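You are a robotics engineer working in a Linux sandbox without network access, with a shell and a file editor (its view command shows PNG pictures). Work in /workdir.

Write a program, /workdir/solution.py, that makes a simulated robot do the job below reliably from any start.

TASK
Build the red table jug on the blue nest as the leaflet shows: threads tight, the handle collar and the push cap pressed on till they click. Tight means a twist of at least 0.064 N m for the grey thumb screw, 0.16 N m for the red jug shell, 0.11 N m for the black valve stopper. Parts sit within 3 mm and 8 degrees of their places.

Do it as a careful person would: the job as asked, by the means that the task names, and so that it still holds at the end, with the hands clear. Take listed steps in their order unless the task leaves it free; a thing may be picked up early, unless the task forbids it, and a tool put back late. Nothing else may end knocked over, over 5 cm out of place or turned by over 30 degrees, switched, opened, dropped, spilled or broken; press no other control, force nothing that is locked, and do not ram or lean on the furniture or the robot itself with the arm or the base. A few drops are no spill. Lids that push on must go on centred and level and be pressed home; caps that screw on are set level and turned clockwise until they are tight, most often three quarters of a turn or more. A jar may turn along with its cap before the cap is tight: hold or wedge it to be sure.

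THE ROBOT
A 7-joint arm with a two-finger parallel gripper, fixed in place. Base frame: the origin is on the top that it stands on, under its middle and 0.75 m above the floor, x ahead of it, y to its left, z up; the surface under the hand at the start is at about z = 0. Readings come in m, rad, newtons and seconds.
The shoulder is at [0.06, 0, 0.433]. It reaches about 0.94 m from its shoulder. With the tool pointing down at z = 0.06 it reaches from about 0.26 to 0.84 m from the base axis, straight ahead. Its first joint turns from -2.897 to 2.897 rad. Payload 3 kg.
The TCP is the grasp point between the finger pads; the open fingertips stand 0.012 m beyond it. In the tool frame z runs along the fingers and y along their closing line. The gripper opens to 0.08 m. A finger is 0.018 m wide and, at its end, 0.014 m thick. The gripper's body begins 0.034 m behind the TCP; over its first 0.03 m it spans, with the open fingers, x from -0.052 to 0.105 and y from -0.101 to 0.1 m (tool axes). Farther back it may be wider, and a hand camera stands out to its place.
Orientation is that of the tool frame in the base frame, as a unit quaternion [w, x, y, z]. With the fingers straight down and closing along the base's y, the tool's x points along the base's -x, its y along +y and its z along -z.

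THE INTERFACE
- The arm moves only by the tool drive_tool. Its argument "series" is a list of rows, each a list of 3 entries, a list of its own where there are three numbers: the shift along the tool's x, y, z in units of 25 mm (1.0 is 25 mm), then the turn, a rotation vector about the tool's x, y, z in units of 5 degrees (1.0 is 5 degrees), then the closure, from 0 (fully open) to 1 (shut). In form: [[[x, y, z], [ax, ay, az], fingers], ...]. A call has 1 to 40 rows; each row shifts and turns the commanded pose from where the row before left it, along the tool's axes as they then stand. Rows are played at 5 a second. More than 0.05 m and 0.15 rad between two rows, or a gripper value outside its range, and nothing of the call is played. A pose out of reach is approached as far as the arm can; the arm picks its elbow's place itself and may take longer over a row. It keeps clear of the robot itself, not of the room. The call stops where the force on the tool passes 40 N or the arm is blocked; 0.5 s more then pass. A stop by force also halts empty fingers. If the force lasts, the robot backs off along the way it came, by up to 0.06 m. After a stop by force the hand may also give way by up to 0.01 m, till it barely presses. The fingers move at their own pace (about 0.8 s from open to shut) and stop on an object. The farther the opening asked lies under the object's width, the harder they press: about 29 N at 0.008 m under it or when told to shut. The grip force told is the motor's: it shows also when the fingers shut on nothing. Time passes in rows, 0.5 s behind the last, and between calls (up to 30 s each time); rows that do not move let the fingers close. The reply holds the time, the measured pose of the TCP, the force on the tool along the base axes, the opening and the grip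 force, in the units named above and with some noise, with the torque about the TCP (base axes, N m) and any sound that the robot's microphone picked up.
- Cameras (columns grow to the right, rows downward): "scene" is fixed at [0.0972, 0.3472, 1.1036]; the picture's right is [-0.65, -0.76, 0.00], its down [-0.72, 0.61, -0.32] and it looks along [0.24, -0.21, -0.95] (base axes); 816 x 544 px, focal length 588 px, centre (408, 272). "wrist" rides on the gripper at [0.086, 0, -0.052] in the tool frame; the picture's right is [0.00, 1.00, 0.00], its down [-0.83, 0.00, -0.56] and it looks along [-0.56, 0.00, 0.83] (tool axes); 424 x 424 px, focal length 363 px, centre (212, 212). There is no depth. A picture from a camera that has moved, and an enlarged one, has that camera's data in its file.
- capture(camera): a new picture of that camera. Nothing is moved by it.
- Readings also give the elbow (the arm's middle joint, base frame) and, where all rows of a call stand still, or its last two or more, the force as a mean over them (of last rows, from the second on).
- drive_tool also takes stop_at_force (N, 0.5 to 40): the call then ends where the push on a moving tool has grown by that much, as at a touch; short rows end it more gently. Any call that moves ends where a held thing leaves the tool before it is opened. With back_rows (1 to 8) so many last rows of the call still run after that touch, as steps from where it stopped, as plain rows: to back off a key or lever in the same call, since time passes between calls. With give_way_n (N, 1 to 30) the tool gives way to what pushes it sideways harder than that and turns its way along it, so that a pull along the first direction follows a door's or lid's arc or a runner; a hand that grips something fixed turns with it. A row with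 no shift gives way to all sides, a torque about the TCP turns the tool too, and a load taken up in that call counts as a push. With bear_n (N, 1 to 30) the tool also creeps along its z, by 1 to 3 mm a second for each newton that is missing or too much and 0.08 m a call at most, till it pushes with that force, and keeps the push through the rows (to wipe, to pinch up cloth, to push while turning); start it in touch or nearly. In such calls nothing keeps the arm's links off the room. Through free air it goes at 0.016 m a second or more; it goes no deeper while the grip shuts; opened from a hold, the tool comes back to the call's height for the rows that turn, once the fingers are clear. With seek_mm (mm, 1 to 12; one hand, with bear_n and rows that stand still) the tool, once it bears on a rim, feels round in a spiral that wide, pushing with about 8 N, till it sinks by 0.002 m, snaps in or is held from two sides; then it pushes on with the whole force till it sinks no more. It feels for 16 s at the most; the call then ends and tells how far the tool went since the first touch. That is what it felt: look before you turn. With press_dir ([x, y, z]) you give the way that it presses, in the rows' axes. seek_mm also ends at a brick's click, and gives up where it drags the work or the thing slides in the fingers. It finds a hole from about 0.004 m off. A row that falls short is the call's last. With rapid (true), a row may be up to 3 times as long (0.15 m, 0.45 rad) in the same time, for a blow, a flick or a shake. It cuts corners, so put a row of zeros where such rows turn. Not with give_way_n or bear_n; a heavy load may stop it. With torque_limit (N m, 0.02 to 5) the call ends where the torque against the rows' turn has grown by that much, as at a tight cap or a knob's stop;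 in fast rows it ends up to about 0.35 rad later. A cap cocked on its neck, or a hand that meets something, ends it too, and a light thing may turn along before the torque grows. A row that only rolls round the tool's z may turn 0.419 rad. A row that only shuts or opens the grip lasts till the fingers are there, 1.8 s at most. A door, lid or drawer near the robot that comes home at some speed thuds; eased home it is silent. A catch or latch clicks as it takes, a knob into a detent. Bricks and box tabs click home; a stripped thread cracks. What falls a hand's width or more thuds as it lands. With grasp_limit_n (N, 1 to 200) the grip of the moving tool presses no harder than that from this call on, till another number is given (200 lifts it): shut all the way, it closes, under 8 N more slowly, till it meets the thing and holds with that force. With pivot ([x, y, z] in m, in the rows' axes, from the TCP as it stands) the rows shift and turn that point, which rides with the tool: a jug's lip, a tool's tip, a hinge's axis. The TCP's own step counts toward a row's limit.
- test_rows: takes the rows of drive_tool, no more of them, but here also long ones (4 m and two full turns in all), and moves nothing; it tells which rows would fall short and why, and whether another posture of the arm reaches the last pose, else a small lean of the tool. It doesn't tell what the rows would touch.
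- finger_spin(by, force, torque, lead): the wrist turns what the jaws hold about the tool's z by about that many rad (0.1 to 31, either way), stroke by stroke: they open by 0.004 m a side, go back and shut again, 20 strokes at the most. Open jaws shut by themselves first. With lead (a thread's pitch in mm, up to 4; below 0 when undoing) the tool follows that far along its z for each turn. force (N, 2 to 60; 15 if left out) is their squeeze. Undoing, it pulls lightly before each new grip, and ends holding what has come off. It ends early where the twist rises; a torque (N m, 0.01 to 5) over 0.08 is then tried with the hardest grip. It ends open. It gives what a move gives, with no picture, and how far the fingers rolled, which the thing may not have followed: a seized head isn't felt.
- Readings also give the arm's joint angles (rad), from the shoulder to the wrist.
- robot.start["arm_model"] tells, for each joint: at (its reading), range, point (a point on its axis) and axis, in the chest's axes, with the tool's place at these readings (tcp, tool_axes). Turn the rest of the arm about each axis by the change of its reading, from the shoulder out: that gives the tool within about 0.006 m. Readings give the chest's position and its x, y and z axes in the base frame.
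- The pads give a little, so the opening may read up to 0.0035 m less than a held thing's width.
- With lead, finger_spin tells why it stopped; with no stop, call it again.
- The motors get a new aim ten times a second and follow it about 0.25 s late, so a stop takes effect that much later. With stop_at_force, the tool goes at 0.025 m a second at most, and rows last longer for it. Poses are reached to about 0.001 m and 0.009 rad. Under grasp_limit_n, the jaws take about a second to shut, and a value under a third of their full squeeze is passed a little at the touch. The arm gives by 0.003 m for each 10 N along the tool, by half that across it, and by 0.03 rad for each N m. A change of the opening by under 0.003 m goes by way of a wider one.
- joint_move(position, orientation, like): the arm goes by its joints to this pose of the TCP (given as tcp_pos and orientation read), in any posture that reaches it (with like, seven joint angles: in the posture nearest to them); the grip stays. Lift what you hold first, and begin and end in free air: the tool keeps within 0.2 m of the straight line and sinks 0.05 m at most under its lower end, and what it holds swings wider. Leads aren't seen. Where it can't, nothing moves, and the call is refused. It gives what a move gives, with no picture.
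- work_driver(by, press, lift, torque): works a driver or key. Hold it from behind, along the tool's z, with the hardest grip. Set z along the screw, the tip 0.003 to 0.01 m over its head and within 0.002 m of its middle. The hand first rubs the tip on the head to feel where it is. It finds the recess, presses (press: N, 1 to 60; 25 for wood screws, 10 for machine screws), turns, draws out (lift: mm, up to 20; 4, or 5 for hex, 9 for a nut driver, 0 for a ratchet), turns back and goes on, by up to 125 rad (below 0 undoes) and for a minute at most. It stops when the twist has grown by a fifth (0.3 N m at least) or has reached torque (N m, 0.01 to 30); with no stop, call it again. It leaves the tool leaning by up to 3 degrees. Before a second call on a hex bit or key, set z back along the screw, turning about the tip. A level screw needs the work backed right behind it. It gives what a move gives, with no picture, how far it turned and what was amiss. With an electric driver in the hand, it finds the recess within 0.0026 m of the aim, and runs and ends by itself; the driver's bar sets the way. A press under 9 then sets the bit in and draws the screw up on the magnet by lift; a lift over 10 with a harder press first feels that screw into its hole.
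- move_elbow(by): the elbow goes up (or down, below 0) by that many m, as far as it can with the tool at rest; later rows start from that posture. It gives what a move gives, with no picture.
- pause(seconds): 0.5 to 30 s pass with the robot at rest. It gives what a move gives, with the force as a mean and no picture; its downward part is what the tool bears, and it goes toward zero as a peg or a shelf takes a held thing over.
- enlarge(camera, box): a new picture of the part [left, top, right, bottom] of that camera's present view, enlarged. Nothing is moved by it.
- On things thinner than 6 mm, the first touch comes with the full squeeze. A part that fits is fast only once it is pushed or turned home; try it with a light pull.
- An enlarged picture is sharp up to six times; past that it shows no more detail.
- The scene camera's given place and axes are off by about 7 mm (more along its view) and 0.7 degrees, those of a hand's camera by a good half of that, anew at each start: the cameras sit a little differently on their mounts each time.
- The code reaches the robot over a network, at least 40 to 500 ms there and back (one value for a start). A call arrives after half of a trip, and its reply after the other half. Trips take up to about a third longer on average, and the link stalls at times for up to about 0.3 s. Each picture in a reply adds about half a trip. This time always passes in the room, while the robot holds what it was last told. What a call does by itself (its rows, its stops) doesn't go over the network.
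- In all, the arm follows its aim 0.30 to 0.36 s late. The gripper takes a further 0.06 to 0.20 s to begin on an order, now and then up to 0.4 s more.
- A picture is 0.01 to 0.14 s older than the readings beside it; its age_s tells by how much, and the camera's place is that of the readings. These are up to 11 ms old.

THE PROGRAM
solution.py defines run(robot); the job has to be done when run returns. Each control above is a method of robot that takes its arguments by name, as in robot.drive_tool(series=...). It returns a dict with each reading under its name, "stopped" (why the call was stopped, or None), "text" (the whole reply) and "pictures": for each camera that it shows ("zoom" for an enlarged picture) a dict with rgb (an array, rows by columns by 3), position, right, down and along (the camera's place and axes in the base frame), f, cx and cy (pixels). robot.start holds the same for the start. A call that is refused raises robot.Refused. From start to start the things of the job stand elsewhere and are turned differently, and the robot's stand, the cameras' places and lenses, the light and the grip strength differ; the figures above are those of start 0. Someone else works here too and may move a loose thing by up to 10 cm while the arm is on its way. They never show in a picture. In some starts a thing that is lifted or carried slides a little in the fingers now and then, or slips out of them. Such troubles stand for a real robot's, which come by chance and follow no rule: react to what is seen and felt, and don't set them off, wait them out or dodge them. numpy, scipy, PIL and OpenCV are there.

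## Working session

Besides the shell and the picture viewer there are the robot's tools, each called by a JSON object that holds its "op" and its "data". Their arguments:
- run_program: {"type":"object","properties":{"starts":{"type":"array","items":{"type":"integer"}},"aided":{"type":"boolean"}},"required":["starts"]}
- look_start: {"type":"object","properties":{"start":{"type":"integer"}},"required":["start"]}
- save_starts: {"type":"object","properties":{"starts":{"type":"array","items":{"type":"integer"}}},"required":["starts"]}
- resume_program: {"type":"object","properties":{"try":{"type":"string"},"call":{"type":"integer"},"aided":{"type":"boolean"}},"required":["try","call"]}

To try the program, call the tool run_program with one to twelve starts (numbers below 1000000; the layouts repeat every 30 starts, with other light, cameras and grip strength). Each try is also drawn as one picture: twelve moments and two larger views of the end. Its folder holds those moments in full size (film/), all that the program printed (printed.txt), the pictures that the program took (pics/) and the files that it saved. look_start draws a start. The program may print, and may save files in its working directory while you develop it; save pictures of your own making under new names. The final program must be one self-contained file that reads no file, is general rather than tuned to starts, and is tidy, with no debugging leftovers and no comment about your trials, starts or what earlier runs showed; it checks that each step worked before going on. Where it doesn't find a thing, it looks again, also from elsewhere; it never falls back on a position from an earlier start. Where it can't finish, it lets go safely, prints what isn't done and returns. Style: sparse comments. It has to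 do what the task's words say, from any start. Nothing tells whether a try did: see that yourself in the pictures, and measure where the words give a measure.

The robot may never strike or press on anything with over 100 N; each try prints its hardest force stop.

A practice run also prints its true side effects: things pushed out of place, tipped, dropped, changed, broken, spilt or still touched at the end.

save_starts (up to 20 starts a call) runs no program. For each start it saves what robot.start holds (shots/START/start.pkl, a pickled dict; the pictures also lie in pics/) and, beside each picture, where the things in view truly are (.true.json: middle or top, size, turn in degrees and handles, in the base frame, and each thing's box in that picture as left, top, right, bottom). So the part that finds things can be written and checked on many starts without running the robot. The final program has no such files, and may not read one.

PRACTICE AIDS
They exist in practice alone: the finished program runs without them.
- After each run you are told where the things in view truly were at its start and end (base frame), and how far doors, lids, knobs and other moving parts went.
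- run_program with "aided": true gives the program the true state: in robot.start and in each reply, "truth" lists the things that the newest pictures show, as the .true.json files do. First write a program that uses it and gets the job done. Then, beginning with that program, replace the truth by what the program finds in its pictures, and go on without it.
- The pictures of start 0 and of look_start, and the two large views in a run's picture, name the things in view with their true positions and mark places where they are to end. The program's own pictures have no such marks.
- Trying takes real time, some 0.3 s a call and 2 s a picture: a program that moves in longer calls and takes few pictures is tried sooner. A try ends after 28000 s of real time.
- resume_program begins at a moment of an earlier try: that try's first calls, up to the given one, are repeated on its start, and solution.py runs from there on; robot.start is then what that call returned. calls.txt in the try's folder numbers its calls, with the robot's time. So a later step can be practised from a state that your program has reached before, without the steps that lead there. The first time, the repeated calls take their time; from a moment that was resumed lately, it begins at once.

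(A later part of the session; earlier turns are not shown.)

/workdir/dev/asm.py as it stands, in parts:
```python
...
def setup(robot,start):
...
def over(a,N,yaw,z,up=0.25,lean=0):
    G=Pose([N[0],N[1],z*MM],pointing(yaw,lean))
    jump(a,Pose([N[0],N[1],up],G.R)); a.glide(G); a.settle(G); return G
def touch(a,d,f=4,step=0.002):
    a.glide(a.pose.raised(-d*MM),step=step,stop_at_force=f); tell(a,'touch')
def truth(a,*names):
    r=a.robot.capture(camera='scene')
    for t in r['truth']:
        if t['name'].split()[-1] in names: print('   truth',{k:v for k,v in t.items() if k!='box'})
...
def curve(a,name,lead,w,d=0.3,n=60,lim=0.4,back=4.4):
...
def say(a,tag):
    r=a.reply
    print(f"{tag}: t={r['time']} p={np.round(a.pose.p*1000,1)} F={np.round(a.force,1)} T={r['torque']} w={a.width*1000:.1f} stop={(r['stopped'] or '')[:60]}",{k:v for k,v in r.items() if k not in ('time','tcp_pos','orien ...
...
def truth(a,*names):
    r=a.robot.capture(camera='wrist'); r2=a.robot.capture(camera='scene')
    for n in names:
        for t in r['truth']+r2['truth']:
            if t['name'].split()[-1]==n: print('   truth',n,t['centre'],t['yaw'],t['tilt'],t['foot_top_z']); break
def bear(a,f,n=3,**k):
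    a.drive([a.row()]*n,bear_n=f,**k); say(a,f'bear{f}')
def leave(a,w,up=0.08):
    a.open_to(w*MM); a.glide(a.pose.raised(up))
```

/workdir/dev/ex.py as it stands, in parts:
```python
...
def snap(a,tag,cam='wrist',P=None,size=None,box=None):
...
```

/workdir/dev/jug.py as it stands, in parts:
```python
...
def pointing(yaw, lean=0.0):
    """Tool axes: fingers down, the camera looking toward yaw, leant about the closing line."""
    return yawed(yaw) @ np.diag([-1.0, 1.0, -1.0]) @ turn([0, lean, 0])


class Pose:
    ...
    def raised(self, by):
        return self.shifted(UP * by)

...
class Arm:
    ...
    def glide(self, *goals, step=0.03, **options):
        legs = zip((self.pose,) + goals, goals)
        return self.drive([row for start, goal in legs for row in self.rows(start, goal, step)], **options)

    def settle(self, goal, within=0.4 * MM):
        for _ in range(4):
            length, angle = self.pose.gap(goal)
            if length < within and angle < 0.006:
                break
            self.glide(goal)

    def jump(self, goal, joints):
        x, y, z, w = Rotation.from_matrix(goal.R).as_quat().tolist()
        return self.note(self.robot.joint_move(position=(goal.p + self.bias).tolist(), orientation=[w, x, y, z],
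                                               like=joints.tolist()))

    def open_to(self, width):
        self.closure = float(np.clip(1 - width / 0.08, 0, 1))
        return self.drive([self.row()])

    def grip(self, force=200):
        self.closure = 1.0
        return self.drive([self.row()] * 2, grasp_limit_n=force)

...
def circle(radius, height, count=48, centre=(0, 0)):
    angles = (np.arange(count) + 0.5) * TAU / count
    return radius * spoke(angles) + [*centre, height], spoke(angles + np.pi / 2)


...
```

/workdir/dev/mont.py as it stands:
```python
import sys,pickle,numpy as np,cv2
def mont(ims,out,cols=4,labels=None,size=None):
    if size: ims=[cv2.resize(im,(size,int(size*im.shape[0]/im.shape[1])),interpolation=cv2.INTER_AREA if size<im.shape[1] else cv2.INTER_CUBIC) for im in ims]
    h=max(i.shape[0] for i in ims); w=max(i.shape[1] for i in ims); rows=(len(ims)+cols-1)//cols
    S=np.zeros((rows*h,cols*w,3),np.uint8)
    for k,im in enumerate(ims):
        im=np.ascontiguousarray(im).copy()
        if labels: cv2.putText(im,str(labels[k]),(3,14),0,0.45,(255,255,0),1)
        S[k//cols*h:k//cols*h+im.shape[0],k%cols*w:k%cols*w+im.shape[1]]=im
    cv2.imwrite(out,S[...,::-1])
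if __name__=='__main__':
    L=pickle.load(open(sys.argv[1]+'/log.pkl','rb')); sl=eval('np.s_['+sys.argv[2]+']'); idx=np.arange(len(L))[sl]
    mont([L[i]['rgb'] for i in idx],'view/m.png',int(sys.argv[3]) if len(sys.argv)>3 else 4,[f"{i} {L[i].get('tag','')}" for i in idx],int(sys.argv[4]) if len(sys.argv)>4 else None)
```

```bash
cd /workdir; cat runs/016_start0/printed.txt | cut -c1-200; python dev/mont.py runs/016_start0 : 4
```

```text
grip: t=175.6 p=[729.7 269.   16.7] F=[ 0.2 -0.1  0. ] T=[-0.01, 0.0, -0.01] w=0.1 stop= {}
touch: t=188.9 p=[441.6  80.4  63.5] F=[ 0.5 -0.1  0.5] T=[0.02, 0.02, -0.02] w=0.1 stop=stopped in row 7: the force on the tool changed by as much a {}
bear5: t=190.3 p=[441.6  80.4  63.5] F=[-1.  -0.4  5.1] T=[0.0, 0.02, 0.02] w=0.1 stop= {}
   truth cushion [0.772, 0.348, 0.01] 10.0 0 [0.0, 0.019]
grip: t=206.7 p=[629.2  79.2 109. ] F=[-0.7 -0.2  1.5] T=[-0.03, 0.04, 0.0] w=36.9 stop= {}
weight: t=209.8 p=[629.3  77.5 280. ] F=[ 0.4  0.  -1.1] T=[0.02, -0.03, 0.01] w=36.9 stop= {}
touch: t=220.3 p=[442.4  81.5 160.2] F=[1.2 0.5 0.5] T=[0.05, -0.02, 0.0] w=36.9 stop=stopped in row 11: the force on the tool changed by as much  {}
bear5: t=221.7 p=[442.7  81.6 160.1] F=[-0.1 -0.1  3.6] T=[-0.02, 0.05, 0.01] w=36.9 stop= {}
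   truth liner [0.443, 0.081, 0.107] -12.0 0 [0.051, 0.163]
grip: t=238.9 p=[542.7 -19.6  15.2] F=[ 0.2  0.1 -0.2] T=[-0.02, 0.03, -0.02] w=42.3 stop= {}
touch: t=248.9 p=[441.7  81.8 174.9] F=[-0.1 -0.2 -0.2] T=[-0.03, -0.01, 0.03] w=42.3 stop=stopped in row 8: the force on the tool changed by as much a {}
bear5: t=250.2 p=[442.1  82.1 170. ] F=[0.  0.2 0.5] T=[0.01, 0.03, 0.0] w=42.3 stop= {}
   truth gasket [0.443, 0.082, 0.161] -49.0 0 [0.155, 0.166]
grip: t=268.0 p=[834.1 140.9 138.5] F=[0.1 0.  0.1] T=[-0.01, -0.02, 0.02] w=50.1 stop= {}
weight: t=271.3 p=[834.7 142.2 338.1] F=[-0.1  0.1 -0.8] T=[-0.01, -0.01, 0.01] w=50.1 stop= {}
[ 0.22  -0.278 -0.009  2.714 -0.012  0.707 -2.777]
touch: t=287.7 p=[443.3  80.5 176.3] F=[-0.5 -0.3 -0.7] T=[0.01, -0.03, -0.01] w=50.1 stop=stopped in row 30: the force on the tool changed by as much  {}
bear3: t=289.1 p=[443.5  80.7 173.5] F=[-0.1  0.1 -0.6] T=[-0.03, 0.01, 0.0] w=50.1 stop= {}
   truth shell [0.442, 0.081, 0.107] -67.0 1 [0.034, 0.179]
   truth liner [0.441, 0.08, 0.107] -12.0 0 [0.051, 0.163]
   truth gasket [0.442, 0.08, 0.161] -49.0 0 [0.155, 0.166]
```

View /workdir/view/m.png

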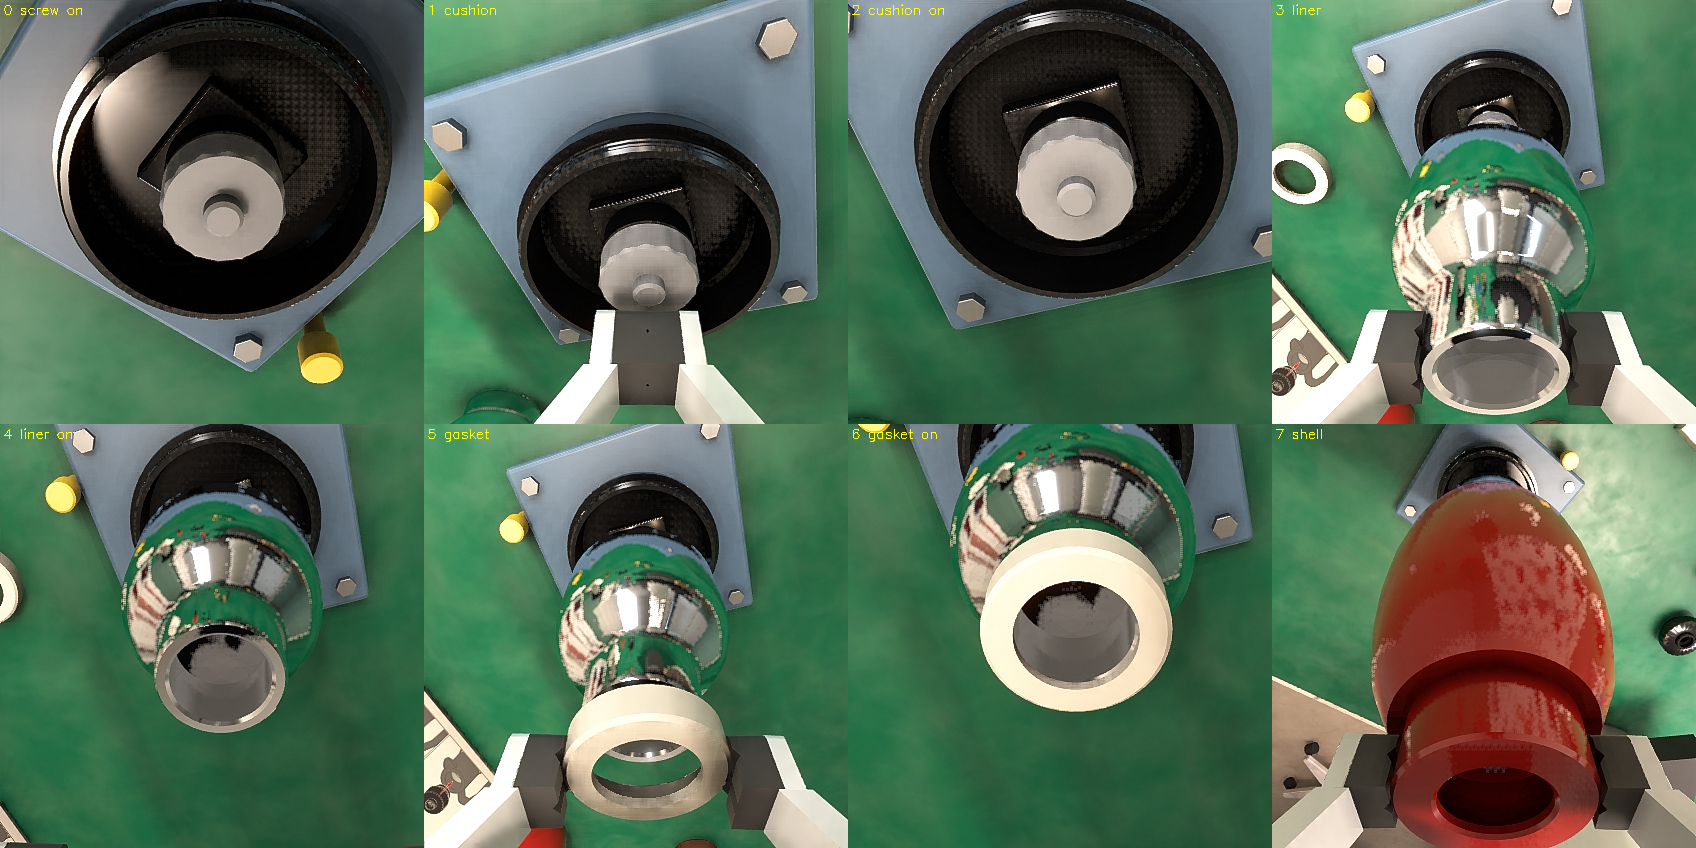

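```bash
cd /workdir; cat >> dev/asm.py <<'E'
def find(a,name,cam='wrist'):
    for t in a.robot.capture(camera=cam)['truth']:
        if t['name'].split()[-1]==name: return t
def fetch(a,T,name,yaw,z,w,force=200,up=0.25,hover=0.06,off=(0,0)):
    t=T[name]
    if a.pose.p[2]<up-0.01: a.glide(a.pose.raised(up-a.pose.p[2]))
    for k in range(3):
        P=np.array(t['centre'])[:2]+off; G=Pose([P[0],P[1],z*MM],pointing(yaw))
        jump(a,Pose([P[0],P[1],up],G.R)); a.open_to(w*MM); a.glide(G.raised(hover))
        t2=find(a,name) or find(a,name,'scene')
        if np.hypot(*(np.array(t2['centre'])[:2]+off-P))<0.002: break
        print('moved',name,t2['centre']); t=t2; a.glide(a.pose.raised(up-a.pose.p[2]))
    a.glide(G.raised(0.005)); a.settle(G); a.grip(force); say(a,'grip '+name)
    a.glide(G.raised(up-G.p[2]))
E
cat > solution.py <<'E'
import sys; sys.path.insert(0,'/workdir/dev')
from asm import *
def run(robot):
    a,T=setup(robot,0); N=np.array([0.4425,0.0812,0])
    leave(a,45)
    fetch(a,T,'cushion',0.5,18,72,up=0.2)
    G=over(a,N,0.5,18+56,up=0.2); snap(a,'cushion')
    touch(a,15); bear(a,5,8); leave(a,72); truth(a,'cushion'); snap(a,'cushion on',P=N+[0,0,0.05],size=0.11)
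    fetch(a,T,'liner',1.2,108,60,up=0.28)
    G=over(a,N,0.5,108+70,up=0.28); snap(a,'liner')
    touch(a,25); bear(a,5,8); leave(a,60); truth(a,'liner'); snap(a,'liner on',P=N+[0,0,0.13],size=0.14)
    fetch(a,T,'gasket',0.5,15,60,up=0.28)
    G=over(a,N,0.5,15+170,up=0.28)
    touch(a,25); bear(a,5,8); leave(a,60); truth(a,'gasket')
    fetch(a,T,'shell',0.2,138,72,up=0.34)
    G=over(a,N,3.0,138+175,up=0.34); print(a.joints)
    touch(a,160,step=0.005); bear(a,3,8); truth(a,'shell','liner','gasket')
    curve(a,'shell',3,66,d=0.4,lim=0.55); leave(a,70);  truth(a,'shell','liner','gasket','foot'); snap(a,'shell on',P=N+[0,0,0.16],size=0.14)
E
```

```text
(no output)
```

{"op": "resume_program", "data": {"try": "runs/015_start0", "call": 147, "aided": true}}

```text
start 0: the program ran to its end; ended at 425 s after 219 calls; force stops 1, the hardest at 40 N; side effects: none; picture: runs/017_start0/film.png
truly, at the start (base frame, m): black jug foot middle [0.35, 0.304, 0.013], turned -129.0 degrees; brown rubber cushion middle [0.73, 0.269, 0.01], turned 9.0 degrees; wide glass liner middle [0.629, 0.079, 0.056], turned 28.0 degrees; white neck gasket middle [0.543, -0.019, 0.006], turned -49.0 degrees; gold trim ring middle [0.274, -0.005, 0.005], turned -158.0 degrees; steel tea strainer middle [0.41, -0.316, 0.023], turned -58.0 degrees; yellow valve pin middle [0.466, 0.007, 0.015], turned 8.0 degrees; grey thumb screw middle [0.581, 0.301, 0.013], turned 46.0 degrees; red jug shell middle [0.834, 0.141, 0.072], turned 133.0 degrees; black handle collar middle [0.362, -0.246, 0.063], turned 45.0 degrees; black valve stopper middle [0.258, -0.122, 0.014], turned -137.0 degrees; red push cap middle [0.331, -0.147, 0.009], turned 20.0 degrees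; jug leaflet middle [0.667, -0.138, 0.133], turned -135.0 degrees
truly, at the end (base frame, m): black jug foot middle [0.442, 0.081, 0.025], turned -137.0 degrees; brown rubber cushion middle [0.772, 0.348, 0.01], turned 10.0 degrees; wide glass liner middle [0.444, 0.083, 0.107], turned -19.0 degrees; white neck gasket middle [0.443, 0.082, 0.161], turned -48.0 degrees; gold trim ring middle [0.274, -0.005, 0.005], turned -158.0 degrees; yellow valve pin middle [0.466, 0.007, 0.015], turned 8.0 degrees; red jug shell middle [0.442, 0.081, 0.1], turned 112.0 degrees; black handle collar middle [0.362, -0.246, 0.063], turned 45.0 degrees; black valve stopper middle [0.258, -0.122, 0.014], turned -137.0 degrees; red push cap middle [0.331, -0.147, 0.009], turned 20.0 degrees; jug leaflet middle [0.667, -0.138, 0.133], turned -135.0 degrees
.7  3.7]   
3.60 z=168.8 Tz=[-0.02, 0.04] F=[-1.4  1.1  4.5]   87.0 0 [0.031, 0.174]
4.00 z=168.7 Tz=[0.02, 0.02] F=[-1.8  0.6  4.5]   
4.40 z=168.5 Tz=[0.05, -0.01] F=[-1.4  1.1  4. ]   
4.80 z=168.3 Tz=[0.03, 0.05] F=[-0.9  0.6  4. ]   19.0 0 [0.03, 0.174]
regrip [ 0.227  0.176 -0.014  2.738  0.009  0.229 -2.391]
5.20 z=166.8 Tz=[0.02, 0.01] F=[-0.6 -0.8  0.4]   
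5.60 z=166.6 Tz=[-0.01, -0.05] F=[-0.3 -0.1 -0.1]   
6.00 z=166.3 Tz=[0.02, 0.0] F=[-0.3  0.4 -0.1]   -50.0 0 [0.03, 0.173]
6.40 z=166.3 Tz=[0.02, -0.01] F=[-1.3  0.8  0.1]   
6.80 z=166.1 Tz=[0.02, -0.03] F=[-0.8  0.2  0.2]   
7.20 z=165.9 Tz=[0.03, 0.01] F=[-0.6  0.3  0.1]   -119.0 0 [0.029, 0.173]
7.60 z=165.9 Tz=[0.03, 0.02] F=[-0.7  0.6 -0.1]   
8.00 z=165.6 Tz=[0.03, -0.01] F=[-0.5  0.1  0. ]   
8.40 z=165.4 Tz=[0.01, 0.02] F=[-0.6  0.3  0.2]   173.0 0 [0.028, 0.172]
8.80 z=165.1 Tz=[0.01, 0.02] F=[-0.4  0.6 -0.2]   
9.20 z=165.0 Tz=[0.2, 0.14] F=[-0.6  0.  -0.1]   
regrip [ 0.246  0.185 -0.031  2.738  0.024  0.216 -2.405]
9.60 z=164.6 Tz=[0.28, 0.26] F=[-0.8 -0.9  0.4]   111.0 0 [0.028, 0.171]
10.00 z=165.2 Tz=[0.33, 0.31] F=[-1.2 -0.5  2.8]   
10.40 z=165.2 Tz=[0.18, 0.13] F=[-0.3 -0.4  0.1] stopped in row 1: the force on the tool passed its limit at 40 N (the readings are from after the stop); the commanded pose is now the measured one  
10.80 z=165.3 Tz=[0.37, 0.37] F=[-1.   0.1  0.1]   110.0 0 [0.028, 0.172]
11.20 z=165.8 Tz=[0.34, 0.31] F=[-0.5 -0.1  0.4]   
11.60 z=165.7 Tz=[0.36, 0.31] F=[0.9 1.5 0.4]   
12.00 z=165.4 Tz=[0.44, 0.43] F=[-1.1  0.8  3.8]   110.0 0 [0.028, 0.171]
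12.40 z=165.0 Tz=[0.36, 0.33] F=[-0.8  1.3  4. ]   
12.80 z=165.0 Tz=[0.27, 0.25] F=[-1.1 -0.1  3.5]   
13.20 z=165.2 Tz=[0.3, 0.26] F=[-0.8  0.   3.8]   111.0 0 [0.028, 0.171]
13.60 z=165.0 Tz=[0.38, 0.4] F=[-1.8 -1.2  5.1]   
regrip [ 0.127  0.185  0.066  2.737 -0.063  0.223 -2.409]
14.00 z=165.1 Tz=[0.44, 0.42] F=[0.4 1.1 3.5]   
14.40 z=165.1 Tz=[0.4, 0.46] F=[-1.  -1.   5.1]   110.0 0 [0.028, 0.171]
14.80 z=164.9 Tz=[0.51, 0.45] F=[-0.8 -0.8  5. ]   
15.20 z=164.4 Tz=[0.4, 0.38] F=[-1.2  0.9  6.2]   
15.60 z=163.7 Tz=[0.31, 0.34] F=[-0.1  1.2  3.5]   110.0 0 [0.028, 0.171]
16.00 z=163.4 Tz=[0.49, 0.5] F=[-0.9  0.4  3.4]   
16.40 z=163.0 Tz=[0.7, 0.62] F=[2.9 0.6 2.3]   
   truth shell [0.442, 0.081, 0.1] 112.0 0 [0.028, 0.171]
   truth liner [0.444, 0.083, 0.107] -19.0 1 [0.05, 0.164]
   truth gasket [0.443, 0.082, 0.161] -48.0 1 [0.155, 0.167]
   truth foot [0.442, 0.081, 0.025] -137.0 0 [0.012, 0.038]
```

```bash
cd /workdir; head -30 runs/017_start0/printed.txt | cut -c1-170; python dev/mont.py runs/017_start0 : 5; tail -1 runs/017_start0/calls.txt
```

```text
moved cushion [0.763, 0.331, 0.01]
moved cushion [0.772, 0.348, 0.01]
grip cushion: t=189.1 p=[766.9 345.5  56.7] F=[ 0.1 -0.   0.1] T=[-0.03, 0.03, -0.02] w=0.2 stop= {}
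touch: t=202.9 p=[442.3  81.7  63.5] F=[ 0.2 -1.2  1.4] T=[0.0, 0.0, -0.01] w=0.2 stop=stopped in row 8: the force on the tool changed by as much a {}
bear5: t=205.2 p=[442.4  81.6  63.5] F=[-1.2 -0.3  5. ] T=[0.02, 0.07, 0.0] w=0.2 stop= {}
   truth cushion [0.772, 0.348, 0.01] 10.0 0 [0.0, 0.019]
grip liner: t=223.3 p=[629.4  78.5 108.1] F=[-0.1 -0.   0.3] T=[0.0, -0.03, -0.01] w=37.0 stop= {}
touch: t=236.1 p=[442.4  82.1 159.3] F=[-0.3 -0.5  0.3] T=[-0.02, 0.02, 0.0] w=37.0 stop=stopped in row 12: the force on the tool changed by as much  {}
bear5: t=238.4 p=[442.9  82.1 159.3] F=[-0.3  0.2  3.1] T=[0.0, 0.07, -0.02] w=37.0 stop= {}
   truth liner [0.443, 0.083, 0.107] -12.0 0 [0.051, 0.164]
grip gasket: t=255.4 p=[542.7 -18.8  15.3] F=[-0.   0.2  0.2] T=[0.0, 0.03, 0.04] w=42.3 stop= {}
touch: t=267.1 p=[442.9  82.  175.7] F=[-0.7 -0.2  1.1] T=[0.0, 0.02, 0.01] w=42.2 stop=stopped in row 8: the force on the tool changed by as much a {}
bear5: t=269.5 p=[442.8  81.7 174.3] F=[0.6 0.3 4.1] T=[0.09, -0.04, -0.01] w=42.2 stop= {}
   truth gasket [0.442, 0.082, 0.164] -48.0 10 [0.154, 0.173]
grip shell: t=288.2 p=[833.2 141.5 138.3] F=[-0.1 -0.2  0.2] T=[0.03, -0.01, 0.0] w=50.1 stop= {}
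[ 0.227 -0.279 -0.019  2.714 -0.005  0.71  -2.784]
touch: t=306.8 p=[443.3  81.5 170.7] F=[-0.3 -0.4  0.3] T=[-0.03, -0.07, 0.01] w=50.1 stop=stopped in row 31: the force on the tool changed by as much  {}
bear3: t=309.2 p=[442.9  81.2 170.6] F=[-0.6  0.2  2.2] T=[0.0, -0.05, 0.0] w=50.1 stop= {}
   truth shell [0.442, 0.081, 0.104] -66.0 0 [0.033, 0.176]
   truth liner [0.443, 0.083, 0.107] -12.0 0 [0.051, 0.163]
   truth gasket [0.442, 0.082, 0.161] -45.0 0 [0.155, 0.166]
0.40 z=170.4 Tz=[0.07, 0.05] F=[-0.4  0.2  0. ]   
0.80 z=170.3 Tz=[0.0, 0.02] F=[-1.2 -0.3  2.8]   
1.20 z=170.1 Tz=[0.05, 0.04] F=[-1.4  0.   3.2]   -135.0 0 [0.032, 0.175]
1.60 z=170.1 Tz=[0.01, 0.03] F=[-2.1 -0.6  3.2]   
2.00 z=169.8 Tz=[0.01, 0.0] F=[-1.7  0.1  3.2]   
2.40 z=169.5 Tz=[0.01, 0.03] F=[-1.6  0.2  4. ]   156.0 0 [0.031, 0.175]
2.80 z=169.3 Tz=[0.02, 0.06] F=[-1.3  0.6  3.8]   
3.20 z=169.0 Tz=[0.02, 0.04] F=[-1.8  0.7  3.7]   
3.60 z=168.8 Tz=[-0.02, 0.04] F=[-1.4  1.1  4.5]   87.0 0 [0.031, 0.174]
366 424.7 s enlarge
```

View /workdir/view/m.png

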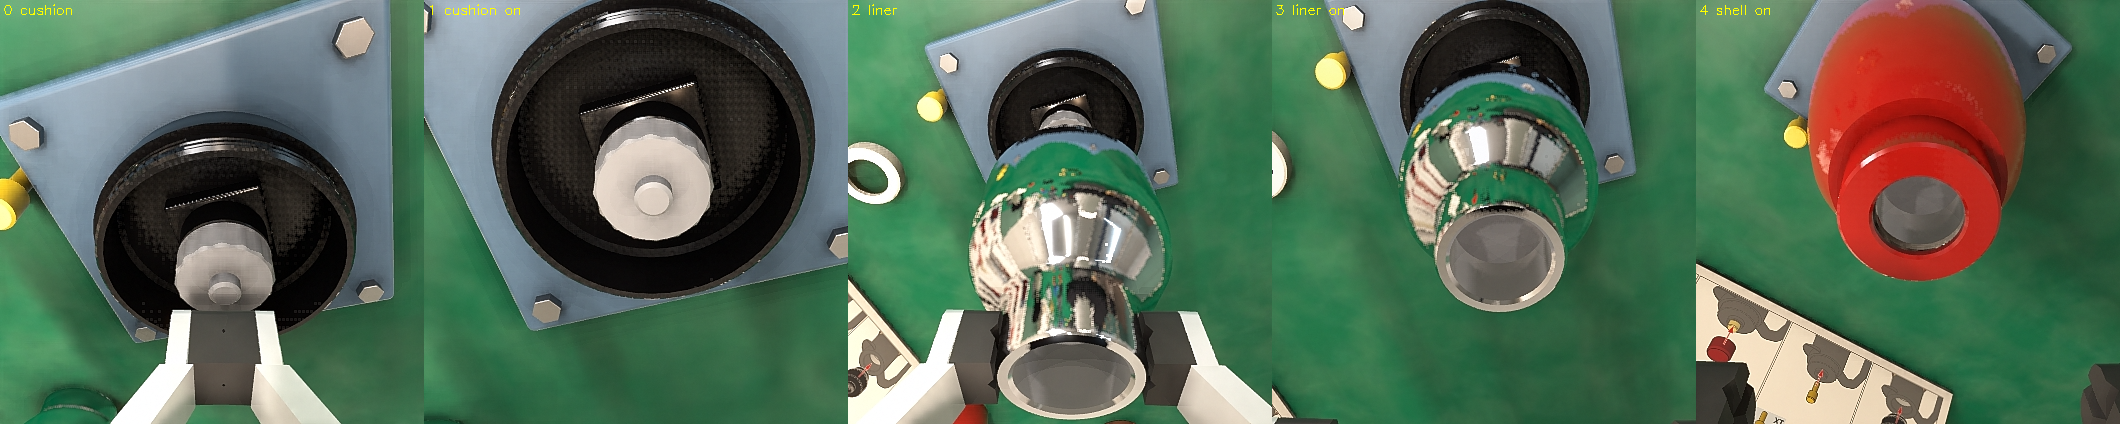

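```bash
cd /workdir
python - <<'E'
import pickle,json,numpy as np,cv2,sys
sys.path.insert(0,'dev')
np.set_printoptions(precision=3,suppress=True,linewidth=170)
S=pickle.load(open('shots/0/start.pkl','rb')); m=S['arm_model']
for k in m: print(k,np.array(m[k]))
im=np.full((900,900,3),255,np.uint8); f=lambda p:(int(450-p[1]*450),int(600-p[0]*450))
for s in range(30):
    T={}
    for c in('scene','wrist'):
        for t in json.load(open(f'shots/{s}/pics/000_{c}.true.json'))['things']: T[t['name']]=t
    S=pickle.load(open(f'shots/{s}/start.pkl','rb'))
    L=[t for n,t in T.items() if 'leaflet' in n]
    print(s,len(T),[(t['name'],t['centre'],t['size'],t['yaw']) for t in L],np.array(S['pictures']['scene']['position']),S['tcp_pos'],[n for n in T if n.split()[-1] not in 'foot cushion liner gasket ring strainer pin screw shell collar stopper cap leaflet'.split()])
    for n,t in T.items(): cv2.circle(im,f(t['centre']),3,(0,0,255) if 'shell' in n else (255,0,0) if 'leaf' in n else (0,160,0) if 'collar' in n else (0,0,0),-1)
for r in(.25,.5,.75,1): cv2.circle(im,f((0,0)),int(r*450),(180,180,180))
cv2.imwrite('view/m.png',im)
E
```

```text
at [-0.265 -0.382 -0.009  2.627 -0.004  0.896 -0.27 ]
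range [[-2.862  2.862]
 [-1.728  1.728]
 [-2.862  2.862]
 [ 0.105  3.037]
 [-2.862  2.862]
 [-0.576  3.124]
 [-3.648  2.077]]
point [[ 0.06   0.     0.   ]
 [ 0.06   0.     0.   ]
 [-0.054  0.031  0.293]
 [ 0.02   0.01   0.324]
 [ 0.359 -0.084  0.149]
 [ 0.359 -0.084  0.149]
 [ 0.443 -0.108  0.042]]
axis [[ 0.     0.     1.   ]
 [ 0.262  0.965  0.   ]
 [-0.359  0.098  0.928]
 [ 0.27   0.963  0.003]
 [ 0.752 -0.209 -0.625]
 [ 0.267  0.964 -0.   ]
 [-0.     0.    -1.   ]]
slides [False False False False False False False]
tcp [ 0.443 -0.108 -0.058]
tool_axes [[-1.  0.  0.]
 [ 0.  1.  0.]
 [-0.  0. -1.]]
0 13 [('jug leaflet', [0.667, -0.138, 0.133], [0.42, 0.193, 0.265], -135.0)] [0.097 0.347 1.104] [0.4433, -0.1078, 0.3746] []
1 12 [('jug leaflet', [0.452, -0.493, 0.133], [0.42, 0.193, 0.265], -180.0)] [0.398 0.492 0.72 ] [0.1643, -0.4868, 0.2451] []
2 11 [] [0.332 0.539 1.106] [0.3887, 0.1276, 0.3652] []
3 13 [('jug leaflet', [0.606, -0.075, 0.133], [0.42, 0.193, 0.265], -135.0)] [0.291 0.457 1.127] [0.5257, 0.0384, 0.3301] []
4 13 [('jug leaflet', [0.702, -0.063, 0.133], [0.42, 0.193, 0.265], -137.0)] [ 0.052 -0.494  0.564] [0.4843, 0.0281, 0.2993] []
5 13 [('jug leaflet', [0.586, -0.176, 0.133], [0.42, 0.193, 0.265], -135.0)] [ 0.219 -0.494  0.564] [0.4834, 0.0427, 0.3028] []
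6 13 [('jug leaflet', [0.491, 0.33, 0.133], [0.42, 0.193, 0.265], -88.0)] [-0.326  0.757  0.978] [0.4927, 0.2657, 0.2825] []
7 13 [('jug leaflet', [0.589, 0.34, 0.133], [0.42, 0.193, 0.265], -90.0)] [0.025 0.584 1.091] [0.4793, 0.2895, 0.2887] []
8 13 [('jug leaflet', [0.482, 0.392, 0.133], [0.42, 0.193, 0.265], -89.0)] [0.399 0.647 0.562] [0.3134, 0.3308, 0.2798] []
9 15 [('jug leaflet', [0.682, -0.08, 0.133], [0.42, 0.193, 0.265], -134.0)] [0.138 0.262 1.077] [0.448, -0.2028, 0.3061] ['red buffer', 'silver core plate']
10 12 [] [0.432 0.608 1.456] [0.3483, 0.2851, 0.2844] []
11 10 [] [0.612 0.183 1.411] [0.4696, -0.0843, 0.3795] []
12 13 [('jug leaflet', [0.56, -0.065, 0.133], [0.42, 0.193, 0.265], -135.0)] [0.045 0.34  1.059] [0.5152, 0.1679, 0.3681] []
13 12 [] [-0.22   0.862  0.948] [0.0568, 0.4231, 0.3088] []
14 13 [('jug leaflet', [0.684, -0.058, 0.133], [0.42, 0.193, 0.265], -134.0)] [0.224 0.498 0.725] [0.5109, 0.2285, 0.3435] []
15 13 [('jug leaflet', [0.655, -0.1, 0.133], [0.42, 0.193, 0.265], -134.0)] [0.052 0.644 0.724] [0.4104, -0.2474, 0.3166] []
16 12 [] [0.365 0.608 1.505] [0.4715, 0.3019, 0.3293] []
17 15 [('jug leaflet', [0.724, -0.021, 0.133], [0.42, 0.193, 0.265], -137.0)] [0.311 0.406 1.145] [0.4182, -0.246, 0.3196] ['red buffer', 'silver core plate']
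18 12 [] [0.327 0.495 1.136] [0.2442, 0.36, 0.2923] []
19 14 [('jug leaflet', [0.408, -0.58, 0.133], [0.42, 0.193, 0.265], -177.0)] [ 0.468 -0.016  1.114] [0.1102, -0.5469, 0.294] ['red buffer']
20 15 [('jug leaflet', [0.727, -0.105, 0.133], [0.42, 0.193, 0.265], -135.0)] [0.21  0.32  1.077] [0.4454, -0.2427, 0.2917] ['red buffer', 'silver core plate']
21 13 [('jug leaflet', [0.651, -0.104, 0.133], [0.42, 0.193, 0.265], -135.0)] [0.174 0.48  0.993] [0.6346, 0.2204, 0.2511] []
22 13 [('jug leaflet', [0.764, -0.064, 0.133], [0.42, 0.193, 0.265], -137.0)] [ 0.053 -0.645  0.727] [0.485, -0.0127, 0.2945] []
23 13 [('jug leaflet', [0.651, -0.037, 0.133], [0.42, 0.193, 0.265], -136.0)] [-0.155  0.266  0.812] [0.5509, -0.0752, 0.2683] []
24 15 [('jug leaflet', [0.672, -0.03, 0.133], [0.42, 0.193, 0.265], -135.0)] [0.318 0.597 1.083] [0.4132, -0.2802, 0.3043] ['red buffer', 'silver core plate']
25 14 [('jug leaflet', [0.663, -0.031, 0.133], [0.42, 0.193, 0.265], -133.0)] [0.257 0.466 1.178] [0.4435, -0.1803, 0.257] ['red buffer']
26 12 [('jug leaflet', [0.405, -0.581, 0.133], [0.42, 0.193, 0.265], -177.0)] [-0.263 -0.048  0.683] [0.1019, -0.4423, 0.2575] []
27 12 [] [0.563 0.686 1.097] [0.274, 0.4126, 0.3281] []
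28 13 [('jug leaflet', [0.586, -0.105, 0.133], [0.42, 0.193, 0.265], -135.0)] [0.056 0.647 0.728] [0.4539, 0.1717, 0.3449] []
29 12 [] [0.392 0.612 1.076] [0.2407, 0.3483, 0.3253] []
```

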